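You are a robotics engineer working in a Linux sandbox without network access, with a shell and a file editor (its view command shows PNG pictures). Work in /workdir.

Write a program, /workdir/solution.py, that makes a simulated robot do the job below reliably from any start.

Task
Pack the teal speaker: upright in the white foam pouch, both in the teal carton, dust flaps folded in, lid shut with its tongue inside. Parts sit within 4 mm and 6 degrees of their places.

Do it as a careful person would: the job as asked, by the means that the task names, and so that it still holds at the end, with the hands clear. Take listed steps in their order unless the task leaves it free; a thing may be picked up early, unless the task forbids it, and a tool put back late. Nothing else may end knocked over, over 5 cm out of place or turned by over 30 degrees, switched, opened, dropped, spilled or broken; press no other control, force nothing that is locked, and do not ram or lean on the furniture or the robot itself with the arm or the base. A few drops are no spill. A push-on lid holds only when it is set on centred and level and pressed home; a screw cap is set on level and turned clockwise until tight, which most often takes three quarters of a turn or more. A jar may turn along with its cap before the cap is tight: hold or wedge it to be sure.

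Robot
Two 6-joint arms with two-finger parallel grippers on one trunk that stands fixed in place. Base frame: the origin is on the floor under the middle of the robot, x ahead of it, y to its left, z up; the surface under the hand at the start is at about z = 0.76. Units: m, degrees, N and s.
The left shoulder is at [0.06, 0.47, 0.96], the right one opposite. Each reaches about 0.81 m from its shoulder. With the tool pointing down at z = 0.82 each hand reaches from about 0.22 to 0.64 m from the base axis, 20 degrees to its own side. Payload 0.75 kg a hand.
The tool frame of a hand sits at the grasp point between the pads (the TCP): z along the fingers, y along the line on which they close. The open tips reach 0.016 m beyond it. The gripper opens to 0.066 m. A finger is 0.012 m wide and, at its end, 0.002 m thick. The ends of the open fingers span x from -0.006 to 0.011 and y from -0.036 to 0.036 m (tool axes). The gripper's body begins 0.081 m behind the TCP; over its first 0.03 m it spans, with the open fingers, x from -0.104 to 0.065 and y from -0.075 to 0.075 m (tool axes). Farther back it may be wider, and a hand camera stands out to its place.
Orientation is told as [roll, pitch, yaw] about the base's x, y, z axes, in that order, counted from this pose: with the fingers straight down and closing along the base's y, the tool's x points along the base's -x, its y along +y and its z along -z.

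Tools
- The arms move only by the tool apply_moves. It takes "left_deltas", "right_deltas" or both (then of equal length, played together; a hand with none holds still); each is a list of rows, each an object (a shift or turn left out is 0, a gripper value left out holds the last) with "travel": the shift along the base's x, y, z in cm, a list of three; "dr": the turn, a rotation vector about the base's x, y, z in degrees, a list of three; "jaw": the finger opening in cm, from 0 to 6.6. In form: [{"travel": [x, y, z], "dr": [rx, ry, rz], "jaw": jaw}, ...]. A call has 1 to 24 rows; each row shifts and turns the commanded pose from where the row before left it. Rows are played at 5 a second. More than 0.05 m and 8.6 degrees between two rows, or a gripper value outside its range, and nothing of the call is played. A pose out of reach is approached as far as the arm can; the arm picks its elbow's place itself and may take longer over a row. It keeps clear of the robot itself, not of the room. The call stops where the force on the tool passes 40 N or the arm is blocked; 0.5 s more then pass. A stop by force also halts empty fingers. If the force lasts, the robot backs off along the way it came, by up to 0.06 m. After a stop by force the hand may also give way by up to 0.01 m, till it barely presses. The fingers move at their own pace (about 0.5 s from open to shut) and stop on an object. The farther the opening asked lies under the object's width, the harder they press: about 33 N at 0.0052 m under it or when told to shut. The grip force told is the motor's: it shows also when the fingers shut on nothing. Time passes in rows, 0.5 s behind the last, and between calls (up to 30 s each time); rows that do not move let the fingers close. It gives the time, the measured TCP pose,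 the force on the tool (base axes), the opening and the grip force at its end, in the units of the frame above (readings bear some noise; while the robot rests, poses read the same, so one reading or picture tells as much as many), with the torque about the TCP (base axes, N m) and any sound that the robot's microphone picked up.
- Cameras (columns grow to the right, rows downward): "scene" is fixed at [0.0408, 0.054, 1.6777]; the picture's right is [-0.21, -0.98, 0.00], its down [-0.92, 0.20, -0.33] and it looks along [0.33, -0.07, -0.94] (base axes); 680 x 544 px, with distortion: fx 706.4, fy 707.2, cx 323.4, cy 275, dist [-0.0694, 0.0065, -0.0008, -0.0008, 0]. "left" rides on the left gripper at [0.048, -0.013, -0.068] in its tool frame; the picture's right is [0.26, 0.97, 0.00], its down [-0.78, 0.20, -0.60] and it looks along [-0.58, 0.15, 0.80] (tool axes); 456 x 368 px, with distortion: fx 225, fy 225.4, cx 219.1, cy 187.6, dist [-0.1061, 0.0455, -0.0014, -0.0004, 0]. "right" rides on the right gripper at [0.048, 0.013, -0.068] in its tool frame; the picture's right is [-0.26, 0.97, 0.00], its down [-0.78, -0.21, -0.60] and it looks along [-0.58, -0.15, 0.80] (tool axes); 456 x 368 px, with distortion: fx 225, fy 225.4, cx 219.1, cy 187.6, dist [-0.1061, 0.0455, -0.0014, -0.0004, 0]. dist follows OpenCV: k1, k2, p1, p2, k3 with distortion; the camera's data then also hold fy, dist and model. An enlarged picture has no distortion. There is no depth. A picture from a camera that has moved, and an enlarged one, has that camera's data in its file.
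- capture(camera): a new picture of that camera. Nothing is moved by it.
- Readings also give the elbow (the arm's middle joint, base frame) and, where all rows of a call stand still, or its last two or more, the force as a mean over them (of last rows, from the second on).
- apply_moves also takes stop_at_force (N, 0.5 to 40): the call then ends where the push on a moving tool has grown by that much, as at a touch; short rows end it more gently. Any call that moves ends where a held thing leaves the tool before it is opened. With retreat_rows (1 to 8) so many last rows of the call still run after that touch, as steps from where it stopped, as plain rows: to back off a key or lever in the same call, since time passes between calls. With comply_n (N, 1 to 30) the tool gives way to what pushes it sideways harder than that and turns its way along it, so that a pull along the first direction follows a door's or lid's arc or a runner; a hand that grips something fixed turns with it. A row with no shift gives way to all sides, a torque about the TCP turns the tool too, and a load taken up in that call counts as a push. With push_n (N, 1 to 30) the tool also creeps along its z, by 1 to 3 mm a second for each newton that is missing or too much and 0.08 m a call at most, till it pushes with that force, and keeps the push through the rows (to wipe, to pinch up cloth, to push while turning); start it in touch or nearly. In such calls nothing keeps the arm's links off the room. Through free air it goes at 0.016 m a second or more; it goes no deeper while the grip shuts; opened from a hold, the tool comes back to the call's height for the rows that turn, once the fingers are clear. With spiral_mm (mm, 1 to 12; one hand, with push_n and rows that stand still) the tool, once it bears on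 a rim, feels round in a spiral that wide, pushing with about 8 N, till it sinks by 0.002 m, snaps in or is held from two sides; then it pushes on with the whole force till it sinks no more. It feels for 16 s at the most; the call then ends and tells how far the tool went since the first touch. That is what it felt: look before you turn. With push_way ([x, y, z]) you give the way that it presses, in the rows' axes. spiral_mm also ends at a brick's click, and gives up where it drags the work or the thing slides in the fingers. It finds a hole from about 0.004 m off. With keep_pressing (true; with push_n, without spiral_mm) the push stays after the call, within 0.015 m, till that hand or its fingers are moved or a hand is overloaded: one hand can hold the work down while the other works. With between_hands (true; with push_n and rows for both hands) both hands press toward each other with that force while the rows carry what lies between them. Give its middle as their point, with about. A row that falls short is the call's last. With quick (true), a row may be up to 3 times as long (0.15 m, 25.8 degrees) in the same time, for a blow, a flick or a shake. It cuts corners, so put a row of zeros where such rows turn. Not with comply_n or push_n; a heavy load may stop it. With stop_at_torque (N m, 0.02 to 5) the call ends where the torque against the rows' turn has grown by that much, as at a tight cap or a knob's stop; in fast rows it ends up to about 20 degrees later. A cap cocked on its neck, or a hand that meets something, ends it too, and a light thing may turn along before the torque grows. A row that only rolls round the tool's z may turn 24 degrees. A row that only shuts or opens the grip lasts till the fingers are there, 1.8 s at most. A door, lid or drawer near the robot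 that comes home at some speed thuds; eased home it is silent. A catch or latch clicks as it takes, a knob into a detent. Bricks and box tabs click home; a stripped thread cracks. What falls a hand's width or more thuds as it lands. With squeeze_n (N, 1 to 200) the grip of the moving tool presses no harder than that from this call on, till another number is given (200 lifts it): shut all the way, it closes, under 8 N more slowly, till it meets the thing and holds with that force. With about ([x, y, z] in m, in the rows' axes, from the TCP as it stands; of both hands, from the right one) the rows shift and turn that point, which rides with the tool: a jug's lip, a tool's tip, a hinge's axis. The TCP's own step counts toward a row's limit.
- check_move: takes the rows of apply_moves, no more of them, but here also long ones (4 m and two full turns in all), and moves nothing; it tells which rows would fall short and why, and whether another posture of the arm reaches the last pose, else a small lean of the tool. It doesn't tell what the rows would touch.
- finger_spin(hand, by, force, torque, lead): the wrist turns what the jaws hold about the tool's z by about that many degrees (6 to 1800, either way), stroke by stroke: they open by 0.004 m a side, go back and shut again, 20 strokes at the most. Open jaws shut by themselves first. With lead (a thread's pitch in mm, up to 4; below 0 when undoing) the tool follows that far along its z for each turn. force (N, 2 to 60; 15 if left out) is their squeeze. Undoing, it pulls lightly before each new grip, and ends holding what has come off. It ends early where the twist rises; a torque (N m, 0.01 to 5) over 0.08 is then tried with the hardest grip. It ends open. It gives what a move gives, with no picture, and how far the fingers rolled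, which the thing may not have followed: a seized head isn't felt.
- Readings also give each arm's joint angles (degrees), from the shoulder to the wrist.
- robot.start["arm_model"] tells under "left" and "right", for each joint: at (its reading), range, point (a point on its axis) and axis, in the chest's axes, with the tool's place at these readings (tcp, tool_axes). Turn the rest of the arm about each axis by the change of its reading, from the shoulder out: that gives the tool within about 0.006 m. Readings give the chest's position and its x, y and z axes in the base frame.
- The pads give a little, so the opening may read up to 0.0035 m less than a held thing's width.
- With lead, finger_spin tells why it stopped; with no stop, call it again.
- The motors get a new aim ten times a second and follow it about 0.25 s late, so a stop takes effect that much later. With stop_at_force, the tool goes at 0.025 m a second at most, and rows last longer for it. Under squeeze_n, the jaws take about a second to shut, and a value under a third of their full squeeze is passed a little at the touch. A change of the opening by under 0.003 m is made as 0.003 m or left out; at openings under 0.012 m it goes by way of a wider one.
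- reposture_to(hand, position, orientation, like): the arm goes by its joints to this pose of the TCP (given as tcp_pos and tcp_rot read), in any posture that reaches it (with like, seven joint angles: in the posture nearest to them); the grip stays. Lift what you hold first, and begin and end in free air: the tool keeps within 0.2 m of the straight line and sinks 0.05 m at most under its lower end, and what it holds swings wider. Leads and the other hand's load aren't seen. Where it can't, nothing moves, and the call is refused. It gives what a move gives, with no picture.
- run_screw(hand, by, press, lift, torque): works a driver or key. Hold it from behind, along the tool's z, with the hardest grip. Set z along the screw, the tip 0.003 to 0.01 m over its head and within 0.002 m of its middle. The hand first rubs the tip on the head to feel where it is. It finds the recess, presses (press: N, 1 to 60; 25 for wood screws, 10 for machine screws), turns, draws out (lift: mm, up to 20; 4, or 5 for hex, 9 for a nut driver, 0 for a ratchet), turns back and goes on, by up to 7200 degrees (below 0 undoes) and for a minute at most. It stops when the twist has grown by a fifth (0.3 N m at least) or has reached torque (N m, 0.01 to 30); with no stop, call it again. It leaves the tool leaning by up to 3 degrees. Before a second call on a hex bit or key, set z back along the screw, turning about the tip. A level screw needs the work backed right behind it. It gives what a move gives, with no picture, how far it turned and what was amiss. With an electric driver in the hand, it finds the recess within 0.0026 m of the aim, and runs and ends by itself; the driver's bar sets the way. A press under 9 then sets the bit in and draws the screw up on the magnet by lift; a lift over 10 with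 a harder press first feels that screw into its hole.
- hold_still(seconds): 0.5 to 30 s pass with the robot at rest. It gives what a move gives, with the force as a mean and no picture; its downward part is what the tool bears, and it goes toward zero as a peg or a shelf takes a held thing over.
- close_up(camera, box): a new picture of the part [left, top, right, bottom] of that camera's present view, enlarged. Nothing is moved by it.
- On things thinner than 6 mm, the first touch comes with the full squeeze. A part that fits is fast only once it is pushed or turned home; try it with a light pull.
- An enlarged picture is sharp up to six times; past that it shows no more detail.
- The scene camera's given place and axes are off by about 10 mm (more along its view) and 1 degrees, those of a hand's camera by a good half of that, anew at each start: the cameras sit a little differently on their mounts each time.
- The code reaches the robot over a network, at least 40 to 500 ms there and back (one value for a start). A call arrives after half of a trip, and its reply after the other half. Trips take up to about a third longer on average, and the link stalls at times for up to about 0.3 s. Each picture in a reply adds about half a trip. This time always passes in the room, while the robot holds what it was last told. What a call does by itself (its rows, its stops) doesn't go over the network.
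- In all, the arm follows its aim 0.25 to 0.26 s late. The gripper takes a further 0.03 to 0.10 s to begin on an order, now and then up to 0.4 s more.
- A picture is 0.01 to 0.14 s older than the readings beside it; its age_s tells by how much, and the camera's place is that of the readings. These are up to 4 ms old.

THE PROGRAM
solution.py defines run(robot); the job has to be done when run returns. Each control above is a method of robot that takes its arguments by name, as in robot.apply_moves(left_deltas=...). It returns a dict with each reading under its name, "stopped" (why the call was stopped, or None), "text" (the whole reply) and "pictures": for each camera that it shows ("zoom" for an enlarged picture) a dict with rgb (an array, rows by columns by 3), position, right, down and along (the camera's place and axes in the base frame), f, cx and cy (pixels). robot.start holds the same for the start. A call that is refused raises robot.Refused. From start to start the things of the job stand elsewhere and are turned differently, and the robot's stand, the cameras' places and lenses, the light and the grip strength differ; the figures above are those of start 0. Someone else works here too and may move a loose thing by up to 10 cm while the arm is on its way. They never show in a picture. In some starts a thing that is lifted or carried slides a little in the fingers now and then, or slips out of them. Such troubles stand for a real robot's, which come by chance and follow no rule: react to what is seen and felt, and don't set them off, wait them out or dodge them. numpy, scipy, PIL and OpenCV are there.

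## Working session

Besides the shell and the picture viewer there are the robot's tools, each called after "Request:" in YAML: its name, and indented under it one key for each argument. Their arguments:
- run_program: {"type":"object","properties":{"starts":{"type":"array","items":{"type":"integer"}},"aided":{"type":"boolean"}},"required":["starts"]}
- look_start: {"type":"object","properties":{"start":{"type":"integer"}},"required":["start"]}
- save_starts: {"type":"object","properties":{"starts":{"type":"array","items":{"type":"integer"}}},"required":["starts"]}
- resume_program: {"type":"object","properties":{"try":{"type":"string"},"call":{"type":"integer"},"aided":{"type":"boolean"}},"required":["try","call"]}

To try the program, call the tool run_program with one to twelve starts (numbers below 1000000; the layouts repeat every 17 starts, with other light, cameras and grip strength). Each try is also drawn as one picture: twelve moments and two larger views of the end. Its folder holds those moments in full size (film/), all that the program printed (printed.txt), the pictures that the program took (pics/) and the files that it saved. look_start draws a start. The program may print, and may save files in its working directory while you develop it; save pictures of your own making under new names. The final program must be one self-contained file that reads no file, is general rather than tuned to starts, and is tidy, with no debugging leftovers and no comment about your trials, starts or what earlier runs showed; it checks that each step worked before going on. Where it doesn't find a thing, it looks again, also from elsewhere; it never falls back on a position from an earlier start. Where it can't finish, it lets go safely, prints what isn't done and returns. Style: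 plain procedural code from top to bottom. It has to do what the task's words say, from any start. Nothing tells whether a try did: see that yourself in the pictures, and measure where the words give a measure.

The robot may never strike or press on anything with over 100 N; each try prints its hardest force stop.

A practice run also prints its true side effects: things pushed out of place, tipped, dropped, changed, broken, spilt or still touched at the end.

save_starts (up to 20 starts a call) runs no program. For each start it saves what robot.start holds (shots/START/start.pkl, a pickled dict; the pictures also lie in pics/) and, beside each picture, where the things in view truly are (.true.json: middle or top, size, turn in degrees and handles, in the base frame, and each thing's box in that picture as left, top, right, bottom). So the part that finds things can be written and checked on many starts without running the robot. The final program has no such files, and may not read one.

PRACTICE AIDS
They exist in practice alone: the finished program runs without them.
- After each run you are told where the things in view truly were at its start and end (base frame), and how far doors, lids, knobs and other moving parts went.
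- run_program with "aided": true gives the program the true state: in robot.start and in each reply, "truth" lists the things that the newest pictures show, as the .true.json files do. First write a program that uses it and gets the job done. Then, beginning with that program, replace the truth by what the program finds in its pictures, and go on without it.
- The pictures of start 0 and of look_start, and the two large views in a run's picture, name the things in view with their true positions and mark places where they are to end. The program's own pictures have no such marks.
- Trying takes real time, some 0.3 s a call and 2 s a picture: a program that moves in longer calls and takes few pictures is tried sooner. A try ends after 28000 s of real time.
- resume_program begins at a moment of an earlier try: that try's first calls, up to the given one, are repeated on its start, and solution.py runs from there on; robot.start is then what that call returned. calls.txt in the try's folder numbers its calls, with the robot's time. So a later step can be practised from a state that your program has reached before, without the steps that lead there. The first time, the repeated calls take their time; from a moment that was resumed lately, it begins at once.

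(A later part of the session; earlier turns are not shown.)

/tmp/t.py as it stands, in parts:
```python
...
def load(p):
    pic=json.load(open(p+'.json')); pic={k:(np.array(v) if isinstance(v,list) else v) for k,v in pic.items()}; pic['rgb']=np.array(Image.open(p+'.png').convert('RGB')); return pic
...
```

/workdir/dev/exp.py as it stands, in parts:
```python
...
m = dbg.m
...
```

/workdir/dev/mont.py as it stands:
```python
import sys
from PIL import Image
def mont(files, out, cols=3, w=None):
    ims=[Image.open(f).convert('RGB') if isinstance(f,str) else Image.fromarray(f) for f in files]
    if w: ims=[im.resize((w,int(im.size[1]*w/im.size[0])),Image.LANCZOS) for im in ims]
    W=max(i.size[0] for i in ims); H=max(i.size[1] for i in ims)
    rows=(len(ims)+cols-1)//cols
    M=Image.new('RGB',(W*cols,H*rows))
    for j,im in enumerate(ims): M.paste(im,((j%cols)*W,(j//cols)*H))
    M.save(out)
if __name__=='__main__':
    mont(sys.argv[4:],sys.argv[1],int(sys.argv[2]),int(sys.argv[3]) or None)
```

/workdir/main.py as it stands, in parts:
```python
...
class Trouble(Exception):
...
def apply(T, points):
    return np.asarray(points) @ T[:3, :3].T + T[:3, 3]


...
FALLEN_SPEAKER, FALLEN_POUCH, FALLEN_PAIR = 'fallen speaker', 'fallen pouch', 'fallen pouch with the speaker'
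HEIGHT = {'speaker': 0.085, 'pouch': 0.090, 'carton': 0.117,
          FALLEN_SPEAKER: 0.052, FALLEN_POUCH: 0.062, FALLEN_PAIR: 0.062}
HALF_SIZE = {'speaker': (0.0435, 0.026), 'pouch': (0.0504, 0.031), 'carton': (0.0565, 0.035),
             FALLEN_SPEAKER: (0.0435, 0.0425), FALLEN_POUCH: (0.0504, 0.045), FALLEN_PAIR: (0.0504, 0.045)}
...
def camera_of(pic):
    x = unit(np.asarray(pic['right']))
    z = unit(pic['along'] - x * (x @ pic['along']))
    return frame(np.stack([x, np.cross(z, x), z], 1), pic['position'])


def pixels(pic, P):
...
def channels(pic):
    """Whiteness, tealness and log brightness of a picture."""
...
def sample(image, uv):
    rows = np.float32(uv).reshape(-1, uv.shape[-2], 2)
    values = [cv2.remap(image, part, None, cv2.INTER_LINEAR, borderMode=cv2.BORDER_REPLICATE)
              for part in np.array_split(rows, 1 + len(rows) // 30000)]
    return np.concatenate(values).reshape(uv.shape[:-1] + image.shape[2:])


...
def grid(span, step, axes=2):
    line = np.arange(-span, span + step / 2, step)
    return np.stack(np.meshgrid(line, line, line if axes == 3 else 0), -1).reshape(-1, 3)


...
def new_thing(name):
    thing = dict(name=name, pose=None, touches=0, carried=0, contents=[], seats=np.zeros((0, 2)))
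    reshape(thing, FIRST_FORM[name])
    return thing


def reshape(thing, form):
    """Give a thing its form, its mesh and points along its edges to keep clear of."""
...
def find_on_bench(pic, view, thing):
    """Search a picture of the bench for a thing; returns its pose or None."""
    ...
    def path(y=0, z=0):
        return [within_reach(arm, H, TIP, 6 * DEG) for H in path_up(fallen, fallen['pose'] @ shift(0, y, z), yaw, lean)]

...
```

```bash
cd /workdir; for s in 85 86 88; do echo == $s; awk '/CK toppled/{f=1} f' runs/080_start$s/dbg.txt | cut -c1-200 | head -48; done
```

```text
== 85
[33] CK toppled car [386, 155, 819] -56.0 t0 f+ 132.0 f- 132.0 lid 140.1 pou [418, -63, 791] 169.0 t90 spe [297, -122, 808] 43.0 t0 tongue 100.0 t=76.4 real=203
[37] bench carton fit 38 q0.45 [390. 150. -56.] car [386, 155, 819] -56.0 t0
[37] bench pouch fit 46 q0.45 [424. -66.  79.] pou [418, -63, 791] 169.0 t90
[40] FAIL look the pouch is not where it was seen before fit 48 0.44
[40] FAIL shows_speaker the pouch is not where it was seen before fit 48 0.44
[40] FAIL is_seated the pouch is not where it was seen before fit 48 0.44
[40] FAIL take_stock the pouch is not where it was seen before fit 48 0.44
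[40] CK trouble car [386, 155, 819] -56.0 t0 f+ 132.0 f- 132.0 lid 140.1 pou [418, -63, 791] 169.0 t90 spe [297, -122, 808] 43.0 t0 tongue 100.0 t=101.4 real=268
[44] bench carton fit 56 q0.50 [390. 149. -56.] car [386, 155, 819] -56.0 t0
[44] bench pouch fit 64 q0.45 [424. -66.  79.] pou [418, -63, 791] 169.0 t90
[47] FAIL look the pouch is not where it was seen before fit 66 0.43
[47] FAIL shows_speaker the pouch is not where it was seen before fit 66 0.43
[47] FAIL is_seated the pouch is not where it was seen before fit 66 0.43
[47] FAIL take_stock the pouch is not where it was seen before fit 66 0.43
[47] CK trouble car [386, 155, 819] -56.0 t0 f+ 132.0 f- 132.0 lid 140.1 pou [418, -63, 791] 169.0 t90 spe [297, -122, 808] 43.0 t0 tongue 100.0 t=126.9 real=330
[51] bench carton fit 74 q0.48 [390. 150. -56.] car [386, 155, 819] -56.0 t0
[51] bench pouch fit 82 q0.45 [424. -66.  79.] pou [418, -63, 791] 169.0 t90
[54] FAIL look the pouch is not where it was seen before fit 84 0.44
[54] FAIL shows_speaker the pouch is not where it was seen before fit 84 0.44
[54] FAIL is_seated the pouch is not where it was seen before fit 84 0.44
[54] FAIL take_stock the pouch is not where it was seen before fit 84 0.44
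[54] CK trouble car [386, 155, 819] -56.0 t0 f+ 132.0 f- 132.0 lid 140.1 pou [418, -63, 791] 169.0 t90 spe [297, -122, 808] 43.0 t0 tongue 100.0 t=152.0 real=401
== 86
[106] CK toppled car [460, 149, 819] -169.0 t0 f+ 132.0 f- 132.0 lid 140.1 pou [411, -190, 791] 153.0 t90 spe [403, -197, 789] 153.0 t90 tongue 100.0 t=223.8 real=583
[110] bench carton fit 88 q0.26 [ 463.  150. -168.] car [460, 149, 819] -169.0 t0
[112] look l carton fit 89 q0.98 change [15.7 -0.6 -0.4  0.3] tilt [ 0.2 -0.5] vs truth [-12.3  -2.   -0.4] folds [131.8 130.9 142.4  99.9] f+ 132.0 f- 132.0 lid 140.1 tongue 100.0
[112]   SHOWS carton False q [0. 0.] seat  true [ 4.   9.9 -5.   0. ] [112.8 323.4 -14.  -38. ]
[112] SEAT pouch False q [0. 0.] seen  true [ 4.   9.9 -5.   0. ] [112.8 323.4 -14.  -38. ]
[112] bench pouch fit 99 q0.30 [ 410. -194.  153.] pou [411, -190, 791] 153.0 t90
[116] FAIL look the pouch is not where it was seen before fit 101 0.49
[116] FAIL shows_speaker the pouch is not where it was seen before fit 101 0.49
[116] FAIL take_stock the pouch is not where it was seen before fit 101 0.49
[116] CK trouble car [460, 149, 819] -169.0 t0 f+ 132.0 f- 132.0 lid 140.1 pou [411, -190, 791] 153.0 t90 spe [403, -197, 789] 153.0 t90 tongue 100.0 t=252.8 real=663
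[120] bench carton fit 109 q0.28 [ 463.  150. -168.] car [460, 149, 819] -169.0 t0
[122] look l carton fit 110 q0.98 change [15.8 -0.5 -0.3  0.2] tilt [ 0.2 -0.5] vs truth [-12.4  -2.1  -0.3] folds [131.8 131.  142.6  99.9] f+ 132.0 f- 132.0 lid 140.1 tongue 100.0
[122]   SHOWS carton False q [0. 0.] seat  true [ 4.   9.9 -5.   0. ] [112.8 323.4 -14.  -38. ]
[122] SEAT pouch False q [0. 0.] seen  true [ 4.   9.9 -5.   0. ] [112.8 323.4 -14.  -38. ]
[122] bench pouch fit 120 q0.30 [ 409. -194.  153.] pou [411, -190, 791] 153.0 t90
[126] FAIL look the pouch is not where it was seen before fit 122 0.5
[126] FAIL shows_speaker the pouch is not where it was seen before fit 122 0.5
[126] FAIL take_stock the pouch is not where it was seen before fit 122 0.5
[126] CK trouble car [460, 149, 819] -169.0 t0 f+ 132.0 f- 132.0 lid 140.1 pou [411, -190, 791] 153.0 t90 spe [403, -197, 789] 153.0 t90 tongue 100.0 t=283.0 real=748
[130] bench carton fit 130 q0.44 [ 463.  150. -168.] car [460, 149, 819] -169.0 t0
[132] look l carton fit 131 q0.98 change [15.9 -0.5 -0.2  0.2] tilt [ 0.3 -0.5] vs truth [-12.6  -2.2  -0.2] folds [131.8 130.9 142.5  99.9] f+ 132.0 f- 132.0 lid 140.1 tongue 100.0
[132]   SHOWS carton False q [0. 0.] seat  true [ 4.   9.9 -5.   0. ] [112.8 323.4 -14.  -38. ]
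[132] SEAT pouch False q [0. 0.] seen  true [ 4.   9.9 -5.   0. ] [112.8 323.4 -14.  -38. ]
[132] bench pouch fit 141 q0.30 [ 409. -194.  153.] pou [411, -190, 791] 153.0 t90
[136] FAIL look the pouch is not where it was seen before fit 143 0.49
[136] FAIL shows_speaker the pouch is not where it was seen before fit 143 0.49
[136] FAIL take_stock the pouch is not where it was seen before fit 143 0.49
[136] CK trouble car [460, 149, 819] -169.0 t0 f+ 132.0 f- 132.0 lid 140.1 pou [411, -190, 791] 153.0 t90 spe [403, -197, 789] 153.0 t90 tongue 100.0 t=312.7 real=823
== 88
[36] CK toppled car [371, 135, 819] 3.0 t0 f+ 132.0 f- 132.0 lid 140.1 pou [347, -176, 791] -48.0 t90 spe [320, -77, 808] 30.0 t0 tongue 100.0 t=81.1 real=211
[39]   ! apply_moves None right hand out of reach, approached as far as the arm can: row 2 (row 2: joint 5 at its end (1 is at the shoulder); short by 0.011 m and 0.0 degrees)
[41] bench carton fit 38 q0.39 [371. 139.   3.] car [371, 135, 819] 3.0 t0
[41] bench pouch fit 46 q0.45 [ 669. -133.   89.] pou [347, -176, 791] -48.0 t90
[42]   ! apply_moves None right hand out of reach, approached as far as the arm can: row 6 (row 6: joint 5 at its end (1 is at the shoulder); short by 0.007 m and 2.0 degrees)
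[42] FAIL look the right hand does not see its work fit 46 0.45
[42] FAIL shows_speaker the right hand does not see its work fit 46 0.45
[42] FAIL is_seated the right hand does not see its work fit 46 0.45
[42] FAIL take_stock the right hand does not see its work fit 46 0.45
[42] CK trouble car [371, 135, 819] 3.0 t0 f+ 132.0 f- 132.0 lid 140.1 pou [357, -164, 804] -47.0 t115 spe [320, -77, 808] 30.0 t0 tongue 100.0 t=100.2 real=260
[45]   ! apply_moves None right hand out of reach, approached as far as the arm can: row 1 (row 1: joint 5 at its end (1 is at the shoulder); short by 0.018 m and 6.0 degrees)
[47] bench carton fit 54 q0.27 [371. 139.   3.] car [371, 135, 819] 3.0 t0
[47] bench pouch fit 62 q0.45 [ 669. -133.   89.] pou [319, -323, 804] -167.0 t75
[48]   ! apply_moves stopped in row 7 (right hand): the force on the tool passed its limit at 52 N (the readings are from after the stop); the commanded pose is now the measured one stopped in row 7 (
[48] FAIL drive the right arm was stopped: stopped in row 7 (right hand): the force on the tool passed its limit at 52 N (the readings are from after the stop); the commanded pose is now the measured 
[48] FAIL drive the right arm was stopped: stopped in row 7 (right hand): the force on the tool passed its limit at 52 N (the readings are from after the stop); the commanded pose is now the measured 
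[48] FAIL shows_speaker the right arm was stopped: stopped in row 7 (right hand): the force on the tool passed its limit at 52 N (the readings are from after the stop); the commanded pose is now the m
[48] FAIL is_seated the right arm was stopped: stopped in row 7 (right hand): the force on the tool passed its limit at 52 N (the readings are from after the stop); the commanded pose is now the measu
[48] FAIL take_stock the right arm was stopped: stopped in row 7 (right hand): the force on the tool passed its limit at 52 N (the readings are from after the stop); the commanded pose is now the meas
[48] CK trouble car [371, 135, 819] 3.0 t0 f+ 132.0 f- 132.0 lid 140.1 pou [316, -294, 813] -169.0 t49 spe [320, -77, 808] 30.0 t0 tongue 100.0 t=121.9 real=318
[53] bench carton fit 70 q0.23 [371. 139.   3.] car [371, 135, 819] 3.0 t0
[53] bench pouch fit 78 q0.44 [ 669. -133.   89.] pou [324, -315, 806] -171.0 t76
[56] FAIL look the pouch is not where it was seen before fit 80 0.55
[56] FAIL shows_speaker the pouch is not where it was seen before fit 80 0.55
[56] FAIL is_seated the pouch is not where it was seen before fit 80 0.55
[56] FAIL take_stock the pouch is not where it was seen before fit 80 0.55
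[56] CK trouble car [371, 135, 819] 3.0 t0 f+ 132.0 f- 132.0 lid 140.1 pou [324, -315, 806] -171.0 t76 spe [320, -77, 808] 30.0 t0 tongue 100.0 t=145.8 real=384
```

```bash
cd /workdir; awk '/CK toppled/{n++} n>=2' runs/080_start87/dbg.txt | grep -v "look\|bench\|fingers\|lower\|hold " | cut -c1-190 | head -80
```

```text
[97] CK toppled car [264, 44, 819] 89.0 t0 f+ 132.1 f- 132.2 lid 141.0 pou [437, -168, 791] -127.0 t90 spe [440, -174, 789] -127.0 t90 tongue 100.0 t=206.8 real=564
[116] READY l offset [-0.  -0.2  0.4  3.6  0.4  1. ] trim [ 0.7  0.1 -0.   0.   0.1  0.1] 4
[118]   SHOWS carton False q [0. 0.] seat  true [ 3.  6. -5.  0.] [-208.9 -176.7  -14.   -36. ]
[118] SEAT pouch False q [0. 0.] seen  true [ 3.  6. -5.  0.] [-208.9 -176.7  -14.   -36. ]
[131] CK before stand car [264, 44, 819] 89.0 t0 f+ 132.1 f- 132.2 lid 141.0 pou [437, -168, 791] -127.0 t90 spe [440, -174, 789] -127.0 t90 tongue 100.0 t=301.4 real=803
[135] TOP fallen pouch with the speaker None [0. 0.] [ 423. -161. -127.] [0.65] fit 150 pou [437, -168, 791] -127.0 t90 spe [440, -174, 789] -127.0 t90
[137]   settle [2.1 2.3 0.8] [-1.5 -1.1  0.6] turn [-0.3  0.8 -0.2] elbow 83
[138] SLID TO [ 378. -161. -127.] t=322.3 real=859
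[141]   settle [-0.2  0.1 -3.4] turn [0.  0.1 0.5] elbow 85
[142] SLID TO [ 387. -160. -125.] t=333.1 real=891
[145]   settle [-0.3 -0.5 -2.5] turn [ 0.2  0.3 -0. ] elbow 86
[146] SLID TO [ 383. -160. -125.] t=344.5 real=922
[148] FAIL stand_up the fallen pouch with the speaker does not slide clear fit 153 1.0
[148] FAIL take_stock the fallen pouch with the speaker does not slide clear fit 153 1.0
[148] CK trouble car [264, 44, 819] 89.0 t0 f+ 132.1 f- 132.2 lid 141.0 pou [423, -166, 791] -125.0 t90 spe [429, -173, 789] -125.0 t90 tongue 100.0 t=347.1 real=930
[164] CK before stand car [264, 44, 819] 89.0 t0 f+ 132.1 f- 132.2 lid 141.0 pou [423, -166, 791] -125.0 t90 spe [429, -173, 789] -125.0 t90 tongue 100.0 t=409.4 real=1080
[168] TOP fallen pouch with the speaker None [0. 0.] [ 410. -160. -124.] [0.65] fit 221 pou [423, -166, 791] -125.0 t90 spe [429, -173, 789] -125.0 t90
[170]   settle [0.3 2.1 1. ] [-1.5 -0.5  1. ] turn [-0.1  0.1 -0. ] elbow 87
[171] SLID TO [ 380. -160. -124.] t=430.8 real=1131
[179]   settle [ 0.6  1.  -0.6] [-0.3 -0.4 -1.2] turn [0.2 0.  0.2] elbow 80
[181]   settle [1.4 1.5 0.9] [ 0.  -0.4  0.8] turn [ 0.6  0.1 -0.1] elbow 80
[183]   settle [ 2.9 -1.2  1.3] [-0.6 -0.1  2. ] turn [-0.   0.6 -0.1] elbow 81
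[184]   jaw 0 {'squeeze_n': 7} 0.0209 8.8 pou [414, -167, 791] -128.0 t90 spe [418, -174, 789] -128.0 t90
[185]     way [ 439. -183.  827.] aim [ 442. -183.  828.] pou [408, -168, 806] -124.0 t69 spe [412, -176, 809] -124.0 t66
[186]     way [ 422. -171.  866.] aim [ 425. -171.  868.] pou [431, -186, 805] -115.0 t0 spe [429, -188, 821] -115.0 t1
[187]     way [ 423. -172.  857.] aim [ 425. -171.  860.] pou [431, -186, 805] -115.0 t0 spe [429, -188, 812] -115.0 t1
[188]     way [ 421. -169.  856.] aim [ 418. -167.  853.] pou [431, -186, 805] -115.0 t0 spe [428, -186, 812] -115.0 t0
[189]   jaw 0.036 {} 0.0356 0.0 pou [431, -186, 805] -115.0 t0 spe [429, -186, 812] -115.0 t0
[189] STOOD fallen pouch with the speaker [0. 0.] car [264, 44, 819] 89.0 t0 pou [431, -186, 805] -115.0 t0 spe [429, -186, 812] -115.0 t0 t=465.5 real=1227
[189] FAIL take_stock the fallen pouch with the speaker had to be stood up fit 224 1.0
[189] CK trouble car [264, 44, 819] 89.0 t0 f+ 132.1 f- 132.2 lid 141.0 pou [431, -186, 805] -115.0 t0 spe [429, -186, 812] -115.0 t0 tongue 100.0 t=465.5 real=1227
[193]   jaw 0.066 {'squeeze_n': 200} 0.0659 0.0 pou [431, -186, 805] -115.0 t0 spe [429, -186, 812] -115.0 t0
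[196]   SHOWS pouch True q [0.22 1.  ] seat [-0.7  1.7] true [ 0.8 -1.8  4.   0. ] 
[196] SEAT speaker True q [0.22 1.  ] seen [-0.7  1.7  4. ] true [ 0.8 -1.8  4.   0. ] 
[196] CK stock car [264, 44, 819] 89.0 t0 f+ 132.1 f- 132.2 lid 141.0 pou [431, -186, 805] -115.0 t0 spe [429, -186, 812] -115.0 t0 tongue 100.0 t=486.2 real=1289
[201]   settle [0.  0.2 0.4] turn [ 0.1  0.1 -0.1] elbow 77
[203]   settle [0.4 0.4 0.2] turn [0.  0.2 0.1] elbow 78
[204]   jaw 0 {'squeeze_n': 25} 0.0565 22.4 pou [430, -186, 805] -115.0 t0 spe [430, -186, 812] -115.0 t0
[205] CK pick car [264, 44, 819] 89.0 t0 f+ 132.1 f- 132.2 lid 141.0 pou [428, -186, 822] -115.0 t1 spe [428, -187, 829] -115.0 t1 tongue 100.0 t=502.3 real=1333
[208]   jaw 0.066 {} 0.0659 0.0 pou [407, -122, 814] 145.0 t41 spe [401, -125, 818] 145.0 t41
[209] CK toppled car [264, 44, 819] 89.0 t0 f+ 132.1 f- 132.2 lid 141.0 pou [391, -145, 791] 147.0 t90 spe [384, -149, 789] 147.0 t90 tongue 100.0 t=513.9 real=1375
[215]   SHOWS carton False q [0. 0.] seat  true [ 3.7  7.2 -5.   0. ] [-186.8 -130.3  -14.    58. ]
[215] SEAT pouch False q [0. 0.] seen  true [ 3.7  7.2 -5.   0. ] [-186.8 -130.3  -14.    58. ]
[228] CK before stand car [264, 44, 819] 89.0 t0 f+ 132.1 f- 132.2 lid 141.0 pou [391, -145, 791] 147.0 t90 spe [384, -149, 789] 147.0 t90 tongue 100.0 t=584.4 real=1573
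[232] TOP fallen pouch with the speaker None [0. 8.] [ 377. -140.  147.] [0.87] fit 316 pou [391, -145, 791] 147.0 t90 spe [384, -149, 789] 147.0 t90
[239]   settle [-0.4 -1.4 -2.7] [ 0.9 -0.  -2.2] [-0.3 -0.5 -2. ] turn [-0.2  0.3 -0.1] elbow 122
[243]   settle [ 0.7  1.4 -0.6] [-1.   0.6 -1.5] [ 1.5  1.  -1. ] [-0.6 -0.1 -1.6] turn [-0.3  0.4 -0.3] elbow 123
[245]   settle [ 0.1 -1.5 -0.6] [ 0.7 -0.3 -0.4] turn [-0.  -0.2 -0. ] elbow 122
[246]   jaw 0 {'squeeze_n': 7} 0.0209 6.9 pou [388, -141, 791] 143.0 t90 spe [380, -145, 789] 142.0 t90
[247]     way [ 351. -180.  828.] aim [ 353. -180.  828.] pou [388, -138, 808] 144.0 t69 spe [381, -142, 811] 144.0 t66
[248]   ! apply_moves stopped in row 20 (right hand): the held thing left the tool; the commanded pose is now the measured one stopped in row 20 (right hand): the held thing left the tool; t
[248] FAIL drive the right arm was stopped: stopped in row 20 (right hand): the held thing left the tool; the commanded pose is now the measured one fit 318 0.71
[248] FAIL drive the right arm was stopped: stopped in row 20 (right hand): the held thing left the tool; the commanded pose is now the measured one fit 318 0.71
[248] FAIL stand_up the right arm was stopped: stopped in row 20 (right hand): the held thing left the tool; the commanded pose is now the measured one fit 318 0.71
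[248] FAIL take_stock the right arm was stopped: stopped in row 20 (right hand): the held thing left the tool; the commanded pose is now the measured one fit 318 0.71
[248] CK trouble car [264, 44, 819] 89.0 t0 f+ 132.1 f- 132.2 lid 141.0 pou [369, -160, 805] 145.0 t0 spe [370, -162, 812] 144.0 t0 tongue 100.0 t=622.7 real=1692
[251]   jaw 0.014 {} 0.014 0.0 pou [369, -160, 805] 145.0 t0 spe [370, -162, 812] 144.0 t0
[253]   jaw 0.066 {'squeeze_n': 200} 0.0659 0.0 pou [369, -160, 805] 145.0 t0 spe [370, -162, 812] 144.0 t0
[256]   SHOWS pouch True q [1.  0.2] seat [-2.2  0.6] true [-2.   1.1  4.  -1. ] 
[256] SEAT speaker True q [1.  0.2] seen [-2.2  0.6  4. ] true [-2.   1.1  4.  -1. ] 
[256] CK stock car [264, 44, 819] 89.0 t0 f+ 132.1 f- 132.2 lid 141.0 pou [369, -160, 805] 145.0 t0 spe [370, -162, 812] 144.0 t0 tongue 100.0 t=648.0 real=1767
```

View /workdir/runs/080_start88/film.png

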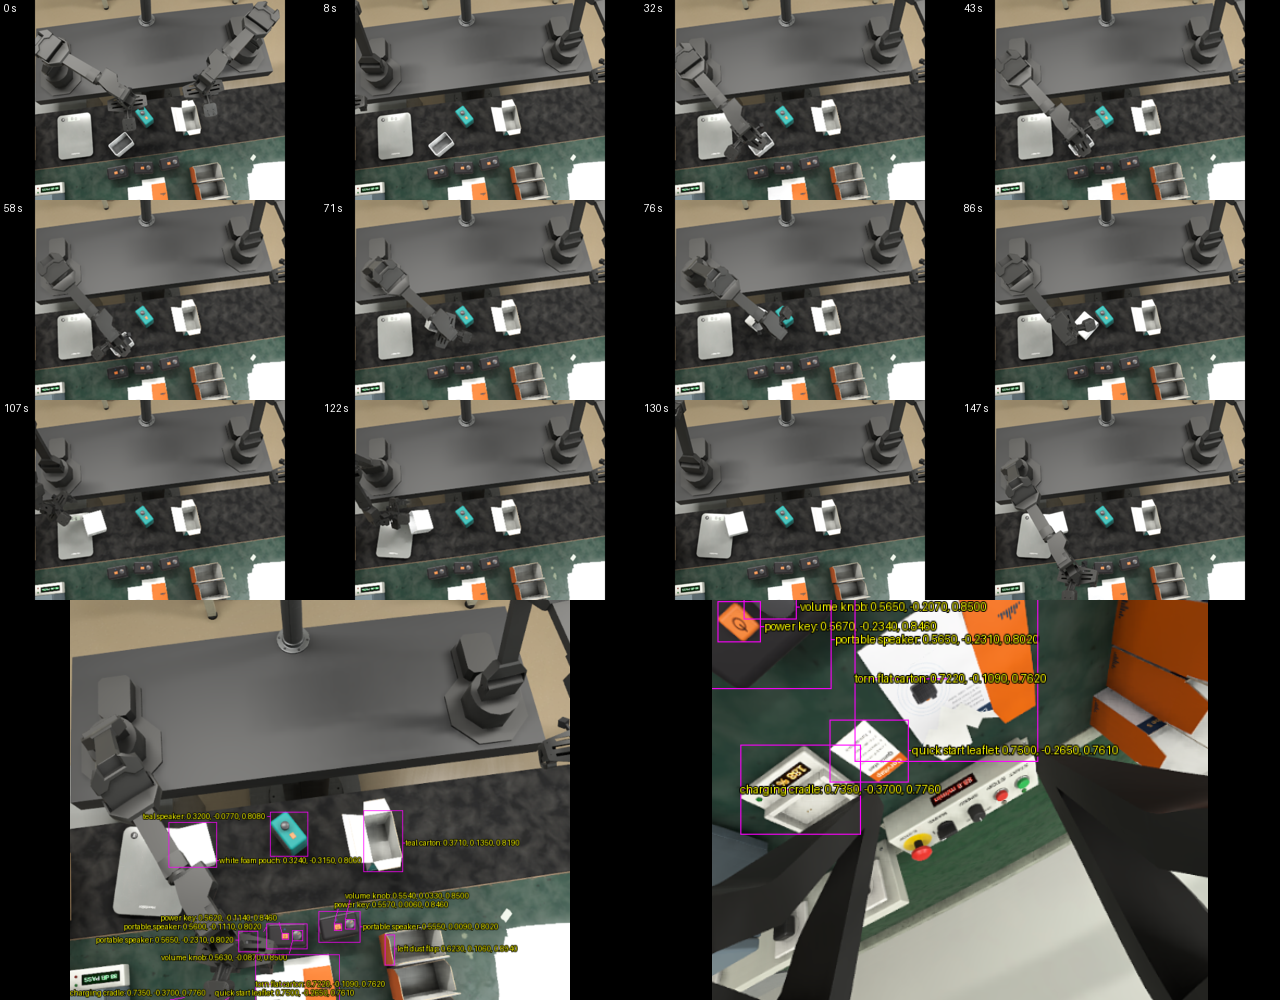

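```bash
cd /workdir; awk '$1>=33' runs/080_start88/moves.txt | awk '{print $1,$2,$3,"q0",$7,$8,$9,$10,$11,$12,"goal",$25,$26,$27,$28,$29,$30,"end",$37,$38,$39,$40,$41,$42}'; ls runs/080_start8[5-8]/pics/*scene.png
```

```text
33 r 38 q0 35.712 29.027 86.362 -2.679 65.852 93.859 goal 45.315 45.131 67.159 1.278 110.39 -86.104 end 45.193 45.503 66.753 1.389 110.635 -86.496
34 r 5 q0 45.193 45.503 66.753 1.389 110.635 -86.496 goal 45.315 46.916 67.869 1.236 107.899 -86.238 end 45.2 46.905 67.956 1.181 107.747 -86.055
36 r 16 q0 45.217 47.106 67.907 1.06 107.906 -85.946 goal 44.983 58.062 34.792 1.496 130.047 -84.921 end 44.889 54.85 42.6 1.27 125.374 -85.058
40 r 20 q0 44.866 54.903 42.517 1.334 125.403 -84.965 goal -7.404 -22.671 114.729 -1.335 88.128 -6.532 end 33.429 28.616 85.511 8.729 100.122 -64.129
42 r 14 q0 33.429 28.616 85.511 8.729 100.122 -64.129 goal 28.736 44.35 38.398 -0.575 68.168 -68.112 end 44.638 65.703 31.094 0.706 126.063 -99.289
46 r 21 q0 45.78 65.874 31.355 0.988 125.766 -99.3 goal -7.404 -22.671 114.729 -1.335 88.128 -6.532 end -7.027 -9.456 145.688 27.605 60.853 -64.243
52 r 18 q0 2.504 17.288 139.819 40.786 59.81 -102.893 goal -7.404 -22.671 114.729 -1.335 88.128 -6.532 end -13.269 -27.5 109.722 -6.101 93.966 -2.199
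54 r 15 q0 -13.269 -27.5 109.722 -6.101 93.966 -2.199 goal 27.738 43.855 38.639 -1.485 70.718 39.359 end 27.796 44.193 38.678 -1.443 71.455 39.846
runs/080_start85/pics/000_scene.png
runs/080_start85/pics/006_scene.png
runs/080_start85/pics/047_scene.png
runs/080_start85/pics/056_scene.png
runs/080_start85/pics/064_scene.png
runs/080_start86/pics/000_scene.png
runs/080_start86/pics/006_scene.png
runs/080_start86/pics/040_scene.png
runs/080_start86/pics/135_scene.png
runs/080_start86/pics/147_scene.png
runs/080_start86/pics/159_scene.png
runs/080_start87/pics/000_scene.png
runs/080_start87/pics/006_scene.png
runs/080_start87/pics/046_scene.png
runs/080_start87/pics/125_scene.png
runs/080_start87/pics/184_scene.png
runs/080_start87/pics/231_scene.png
runs/080_start87/pics/251_scene.png
runs/080_start87/pics/295_scene.png
runs/080_start88/pics/000_scene.png
runs/080_start88/pics/006_scene.png
runs/080_start88/pics/052_scene.png
runs/080_start88/pics/060_scene.png
runs/080_start88/pics/068_scene.png
```

```bash
cd /workdir; grep -l "out of reach" runs/0[3-8]*/dbg.txt | tr '\n' ' '; echo; grep -h "out of reach" runs/080_start88/dbg.txt | head -1; grep -h "out of reach" runs/0[3-7]*/dbg.txt | cut -c1-220 | tail -5; python3 - <<'E'
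import glob, numpy as np
lo=np.array([-170,-100,26,-170,15,-171]); hi=np.array([170,66,165,170,122,171]); G=[]
for f in glob.glob('/workdir/runs/0[567]*/moves.txt'):
    for l in open(f):
        v=np.array(l.split()[6:],float).reshape(-1,6); G.append(np.r_[v[3],v[4],v[5]])
G=np.array(G); print(len(G))
for k,n in enumerate(('goal','cmd','end')): print(n, G[:,6*k:6*k+6].min(0), G[:,6*k:6*k+6].max(0))
print(((G[:,:6]<lo)|(G[:,:6]>hi)).sum(0))
import pickle
s=pickle.load(open('/workdir/shots/0/start.pkl','rb')); print(s['arm_model']['left']['range'], s['arm_model']['left']['at'])
E
```

```text
runs/080_start88/dbg.txt 
[36]   ! apply_moves None right hand out of reach, approached as far as the arm can: row 14 (row 14: joint 5 at its end (1 is at the shoulder); short by 0.006 m and 0.0 degrees)
6707
goal [ -72.46   -30.231   11.214 -101.046   17.902 -158.341] [ 77.568  74.308 139.755  81.929 110.876 147.819]
cmd [ -72.651  -32.378   11.456 -102.122   12.795 -158.898] [ 78.696  74.709 138.762  82.227 111.669 148.564]
end [ -72.185  -31.839   14.362 -101.954   18.032 -158.963] [ 77.246  69.573 139.581  82.262 111.793 147.797]
[ 0  9 10  0  0  0]
[[-175.0, 175.0], [-104.0, 70.0], [0.0, 0.0], [2.0, 178.0], [-175.0, 175.0], [-105.0, 126.0], [-175.0, 175.0]] [34.8, 12.48, 0.0, 84.5, -0.02, 84.29, 34.61]
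```

```bash
cd /workdir; cat > dev/guise_test.py <<'E'
import sys, json, time, glob; sys.path.insert(0,'/workdir')
import main as m
from main import *
from PIL import Image
def load(p):
    pic=json.load(open(p+'.json')); pic={k:(np.array(v) if isinstance(v,list) else v) for k,v in pic.items()}; pic['rgb']=np.array(Image.open(p+'.png').convert('RGB')); return pic
Q=[]; _b=m.best_of
def best_of(f):
    r=_b(f); Q.append(r); return r
m.best_of=best_of
for p in sys.argv[1:]:
    pic=load(p[:-4]); out=[p.split('runs/')[-1][:24]]
    for n in ('pouch', FALLEN_PAIR):
        Q.clear(); th=new_thing(n); T=find_on_bench(pic,camera_of(pic),th); U,_,q=max(Q,key=lambda e:e[2])
        P=grid(1,0.1)*[HALF_SIZE[n][0]-0.008,HALF_SIZE[n][1]-0.008,0]+[0,0,HEIGHT[n]]
        w=sample(channels(pic)[...,0],pixels(pic,apply(U,P))[None])[0]
        out.append(f"| {n[:6]} {'Y' if T is not None else '-'} q{q:.2f} at {((camera_of(pic)@U)[:2,3]*1000).round()} face {np.percentile(w,[5,50,95]).round(2)}")
    print(*out,flush=True)
E
python3 dev/guise_test.py runs/080_start85/pics/047_scene.png runs/080_start86/pics/135_scene.png runs/080_start87/pics/125_scene.png runs/080_start87/pics/231_scene.png runs/080_start88/pics/052_scene.png runs/078_start1014/pics/120_scene.png runs/080_start87/pics/251_scene.png runs/080_start87/pics/295_scene.png > /tmp/g1.txt &
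python3 dev/guise_test.py runs/078_start101[0-9]/pics/006_scene.png > /tmp/g2.txt; wait; cat /tmp/g1.txt; echo; cat /tmp/g2.txt
```

```text
080_start85/pics/047_sce | pouch Y q0.81 at [435. -59.] face [0.73 0.97 0.98] | fallen Y q1.00 at [423. -62.] face [0.97 0.97 0.98]
080_start86/pics/135_sce | pouch Y q0.92 at [ 402. -216.] face [0.99 1.   1.  ] | fallen Y q1.00 at [ 404. -212.] face [0.99 1.   1.  ]
080_start87/pics/125_sce | pouch - q0.53 at [ 640. -179.] face [0.32 0.96 0.97] | fallen Y q1.00 at [ 436. -178.] face [0.94 0.95 0.95]
080_start87/pics/231_sce | pouch Y q1.00 at [ 429. -196.] face [0.2  0.3  0.59] | fallen Y q0.79 at [ 683. -239.] face [0.4  0.97 0.98]
080_start88/pics/052_sce | pouch Y q0.84 at [ 670. -131.] face [0.86 0.87 0.88] | fallen Y q0.74 at [659. -67.] face [0.23 0.68 0.88]
078_start1014/pics/120_s | pouch - q0.67 at [314. -11.] face [1. 1. 1.] | fallen Y q1.00 at [307.  -3.] face [1. 1. 1.]
080_start87/pics/251_sce | pouch - q0.61 at [ 394. -148.] face [0.94 0.94 0.95] | fallen Y q1.00 at [ 389. -156.] face [0.94 0.94 0.95]
080_start87/pics/295_sce | pouch Y q1.00 at [ 368. -171.] face [0.2  0.32 0.62] | fallen Y q0.79 at [ 683. -239.] face [0.4  0.97 0.98]

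078_start1010/pics/006_s | pouch Y q1.00 at [446. -13.] face [0.46 0.68 0.89] | fallen Y q0.83 at [ 658. -110.] face [0.36 0.4  0.91]
078_start1011/pics/006_s | pouch Y q1.00 at [ 441. -168.] face [0.37 0.68 0.96] | fallen Y q0.83 at [625. 177.] face [0.26 0.47 0.94]
078_start1012/pics/006_s | pouch Y q1.00 at [ 404. -134.] face [0.37 0.51 0.84] | fallen - q0.58 at [ 546. -308.] face [0.23 0.29 0.51]
078_start1013/pics/006_s | pouch Y q1.00 at [449. -52.] face [0.42 0.75 0.94] | fallen Y q0.85 at [206. 116.] face [0.8 1.  1. ]
078_start1014/pics/006_s | pouch Y q1.00 at [439. -43.] face [0.29 0.69 0.84] | fallen - q0.65 at [631. 187.] face [0.25 0.61 0.99]
078_start1015/pics/006_s | pouch Y q1.00 at [326.   4.] face [0.34 0.58 0.82] | fallen Y q0.76 at [652. -89.] face [0.2  0.24 0.9 ]
078_start1016/pics/006_s | pouch Y q1.00 at [453. -46.] face [0.35 0.6  0.97] | fallen - q0.70 at [440. -48.] face [0.23 0.58 0.98]
078_start1017/pics/006_s | pouch Y q1.00 at [ 359. -180.] face [0.22 0.52 0.74] | fallen Y q0.74 at [ 346. -187.] face [0.13 0.47 0.76]
078_start1018/pics/006_s | pouch Y q1.00 at [433. -80.] face [0.21 0.59 0.76] | fallen - q0.68 at [484. 145.] face [0.18 0.46 0.92]
078_start1019/pics/006_s | pouch Y q0.99 at [402.  13.] face [0.38 0.62 0.76] | fallen - q0.72 at [682. 192.] face [0.51 0.72 0.84]
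```

```bash
cd /workdir/runs/080_start87; python3 /workdir/dev/mont.py /tmp/m.png 3 400 fit_316.jpg fit_317.jpg fit_318.jpg fit_221.jpg fit_223.jpg fit_224.jpg; grep -n "fit 31[5-8]" dbg.txt | cut -c1-170
```

```text
192:[230] look r fallen pouch with the speaker fit 315 q1.00 change [0.9 1.5 0.3 0.8] tilt [-0.  0.]
193:[232] look r fallen pouch with the speaker fit 316 q0.87 change [ 0.3  0.5 -0.1 -0. ] tilt [0. 0.]
194:[232] TOP fallen pouch with the speaker None [0. 8.] [ 377. -140.  147.] [0.87] fit 316 pou [391, -145, 791] 147.0 t90 spe [384, -149, 789] 147.0 t90
195:[234] look r fallen pouch with the speaker fit 317 q0.81 change [-0.2 -0.4  0.1  0. ] tilt [-0.  0.]
196:[236] look r fallen pouch with the speaker fit 318 q0.71 change [-0.4 -1.  -1.   0. ] tilt [0. 0.]
203:[248] FAIL drive the right arm was stopped: stopped in row 20 (right hand): the held thing left the tool; the commanded pose is now the measured one fit 318 0.71
204:[248] FAIL drive the right arm was stopped: stopped in row 20 (right hand): the held thing left the tool; the commanded pose is now the measured one fit 318 0.71
205:[248] FAIL stand_up the right arm was stopped: stopped in row 20 (right hand): the held thing left the tool; the commanded pose is now the measured one fit 318 0.71
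206:[248] FAIL take_stock the right arm was stopped: stopped in row 20 (right hand): the held thing left the tool; the commanded pose is now the measured one fit 318 0.71
```

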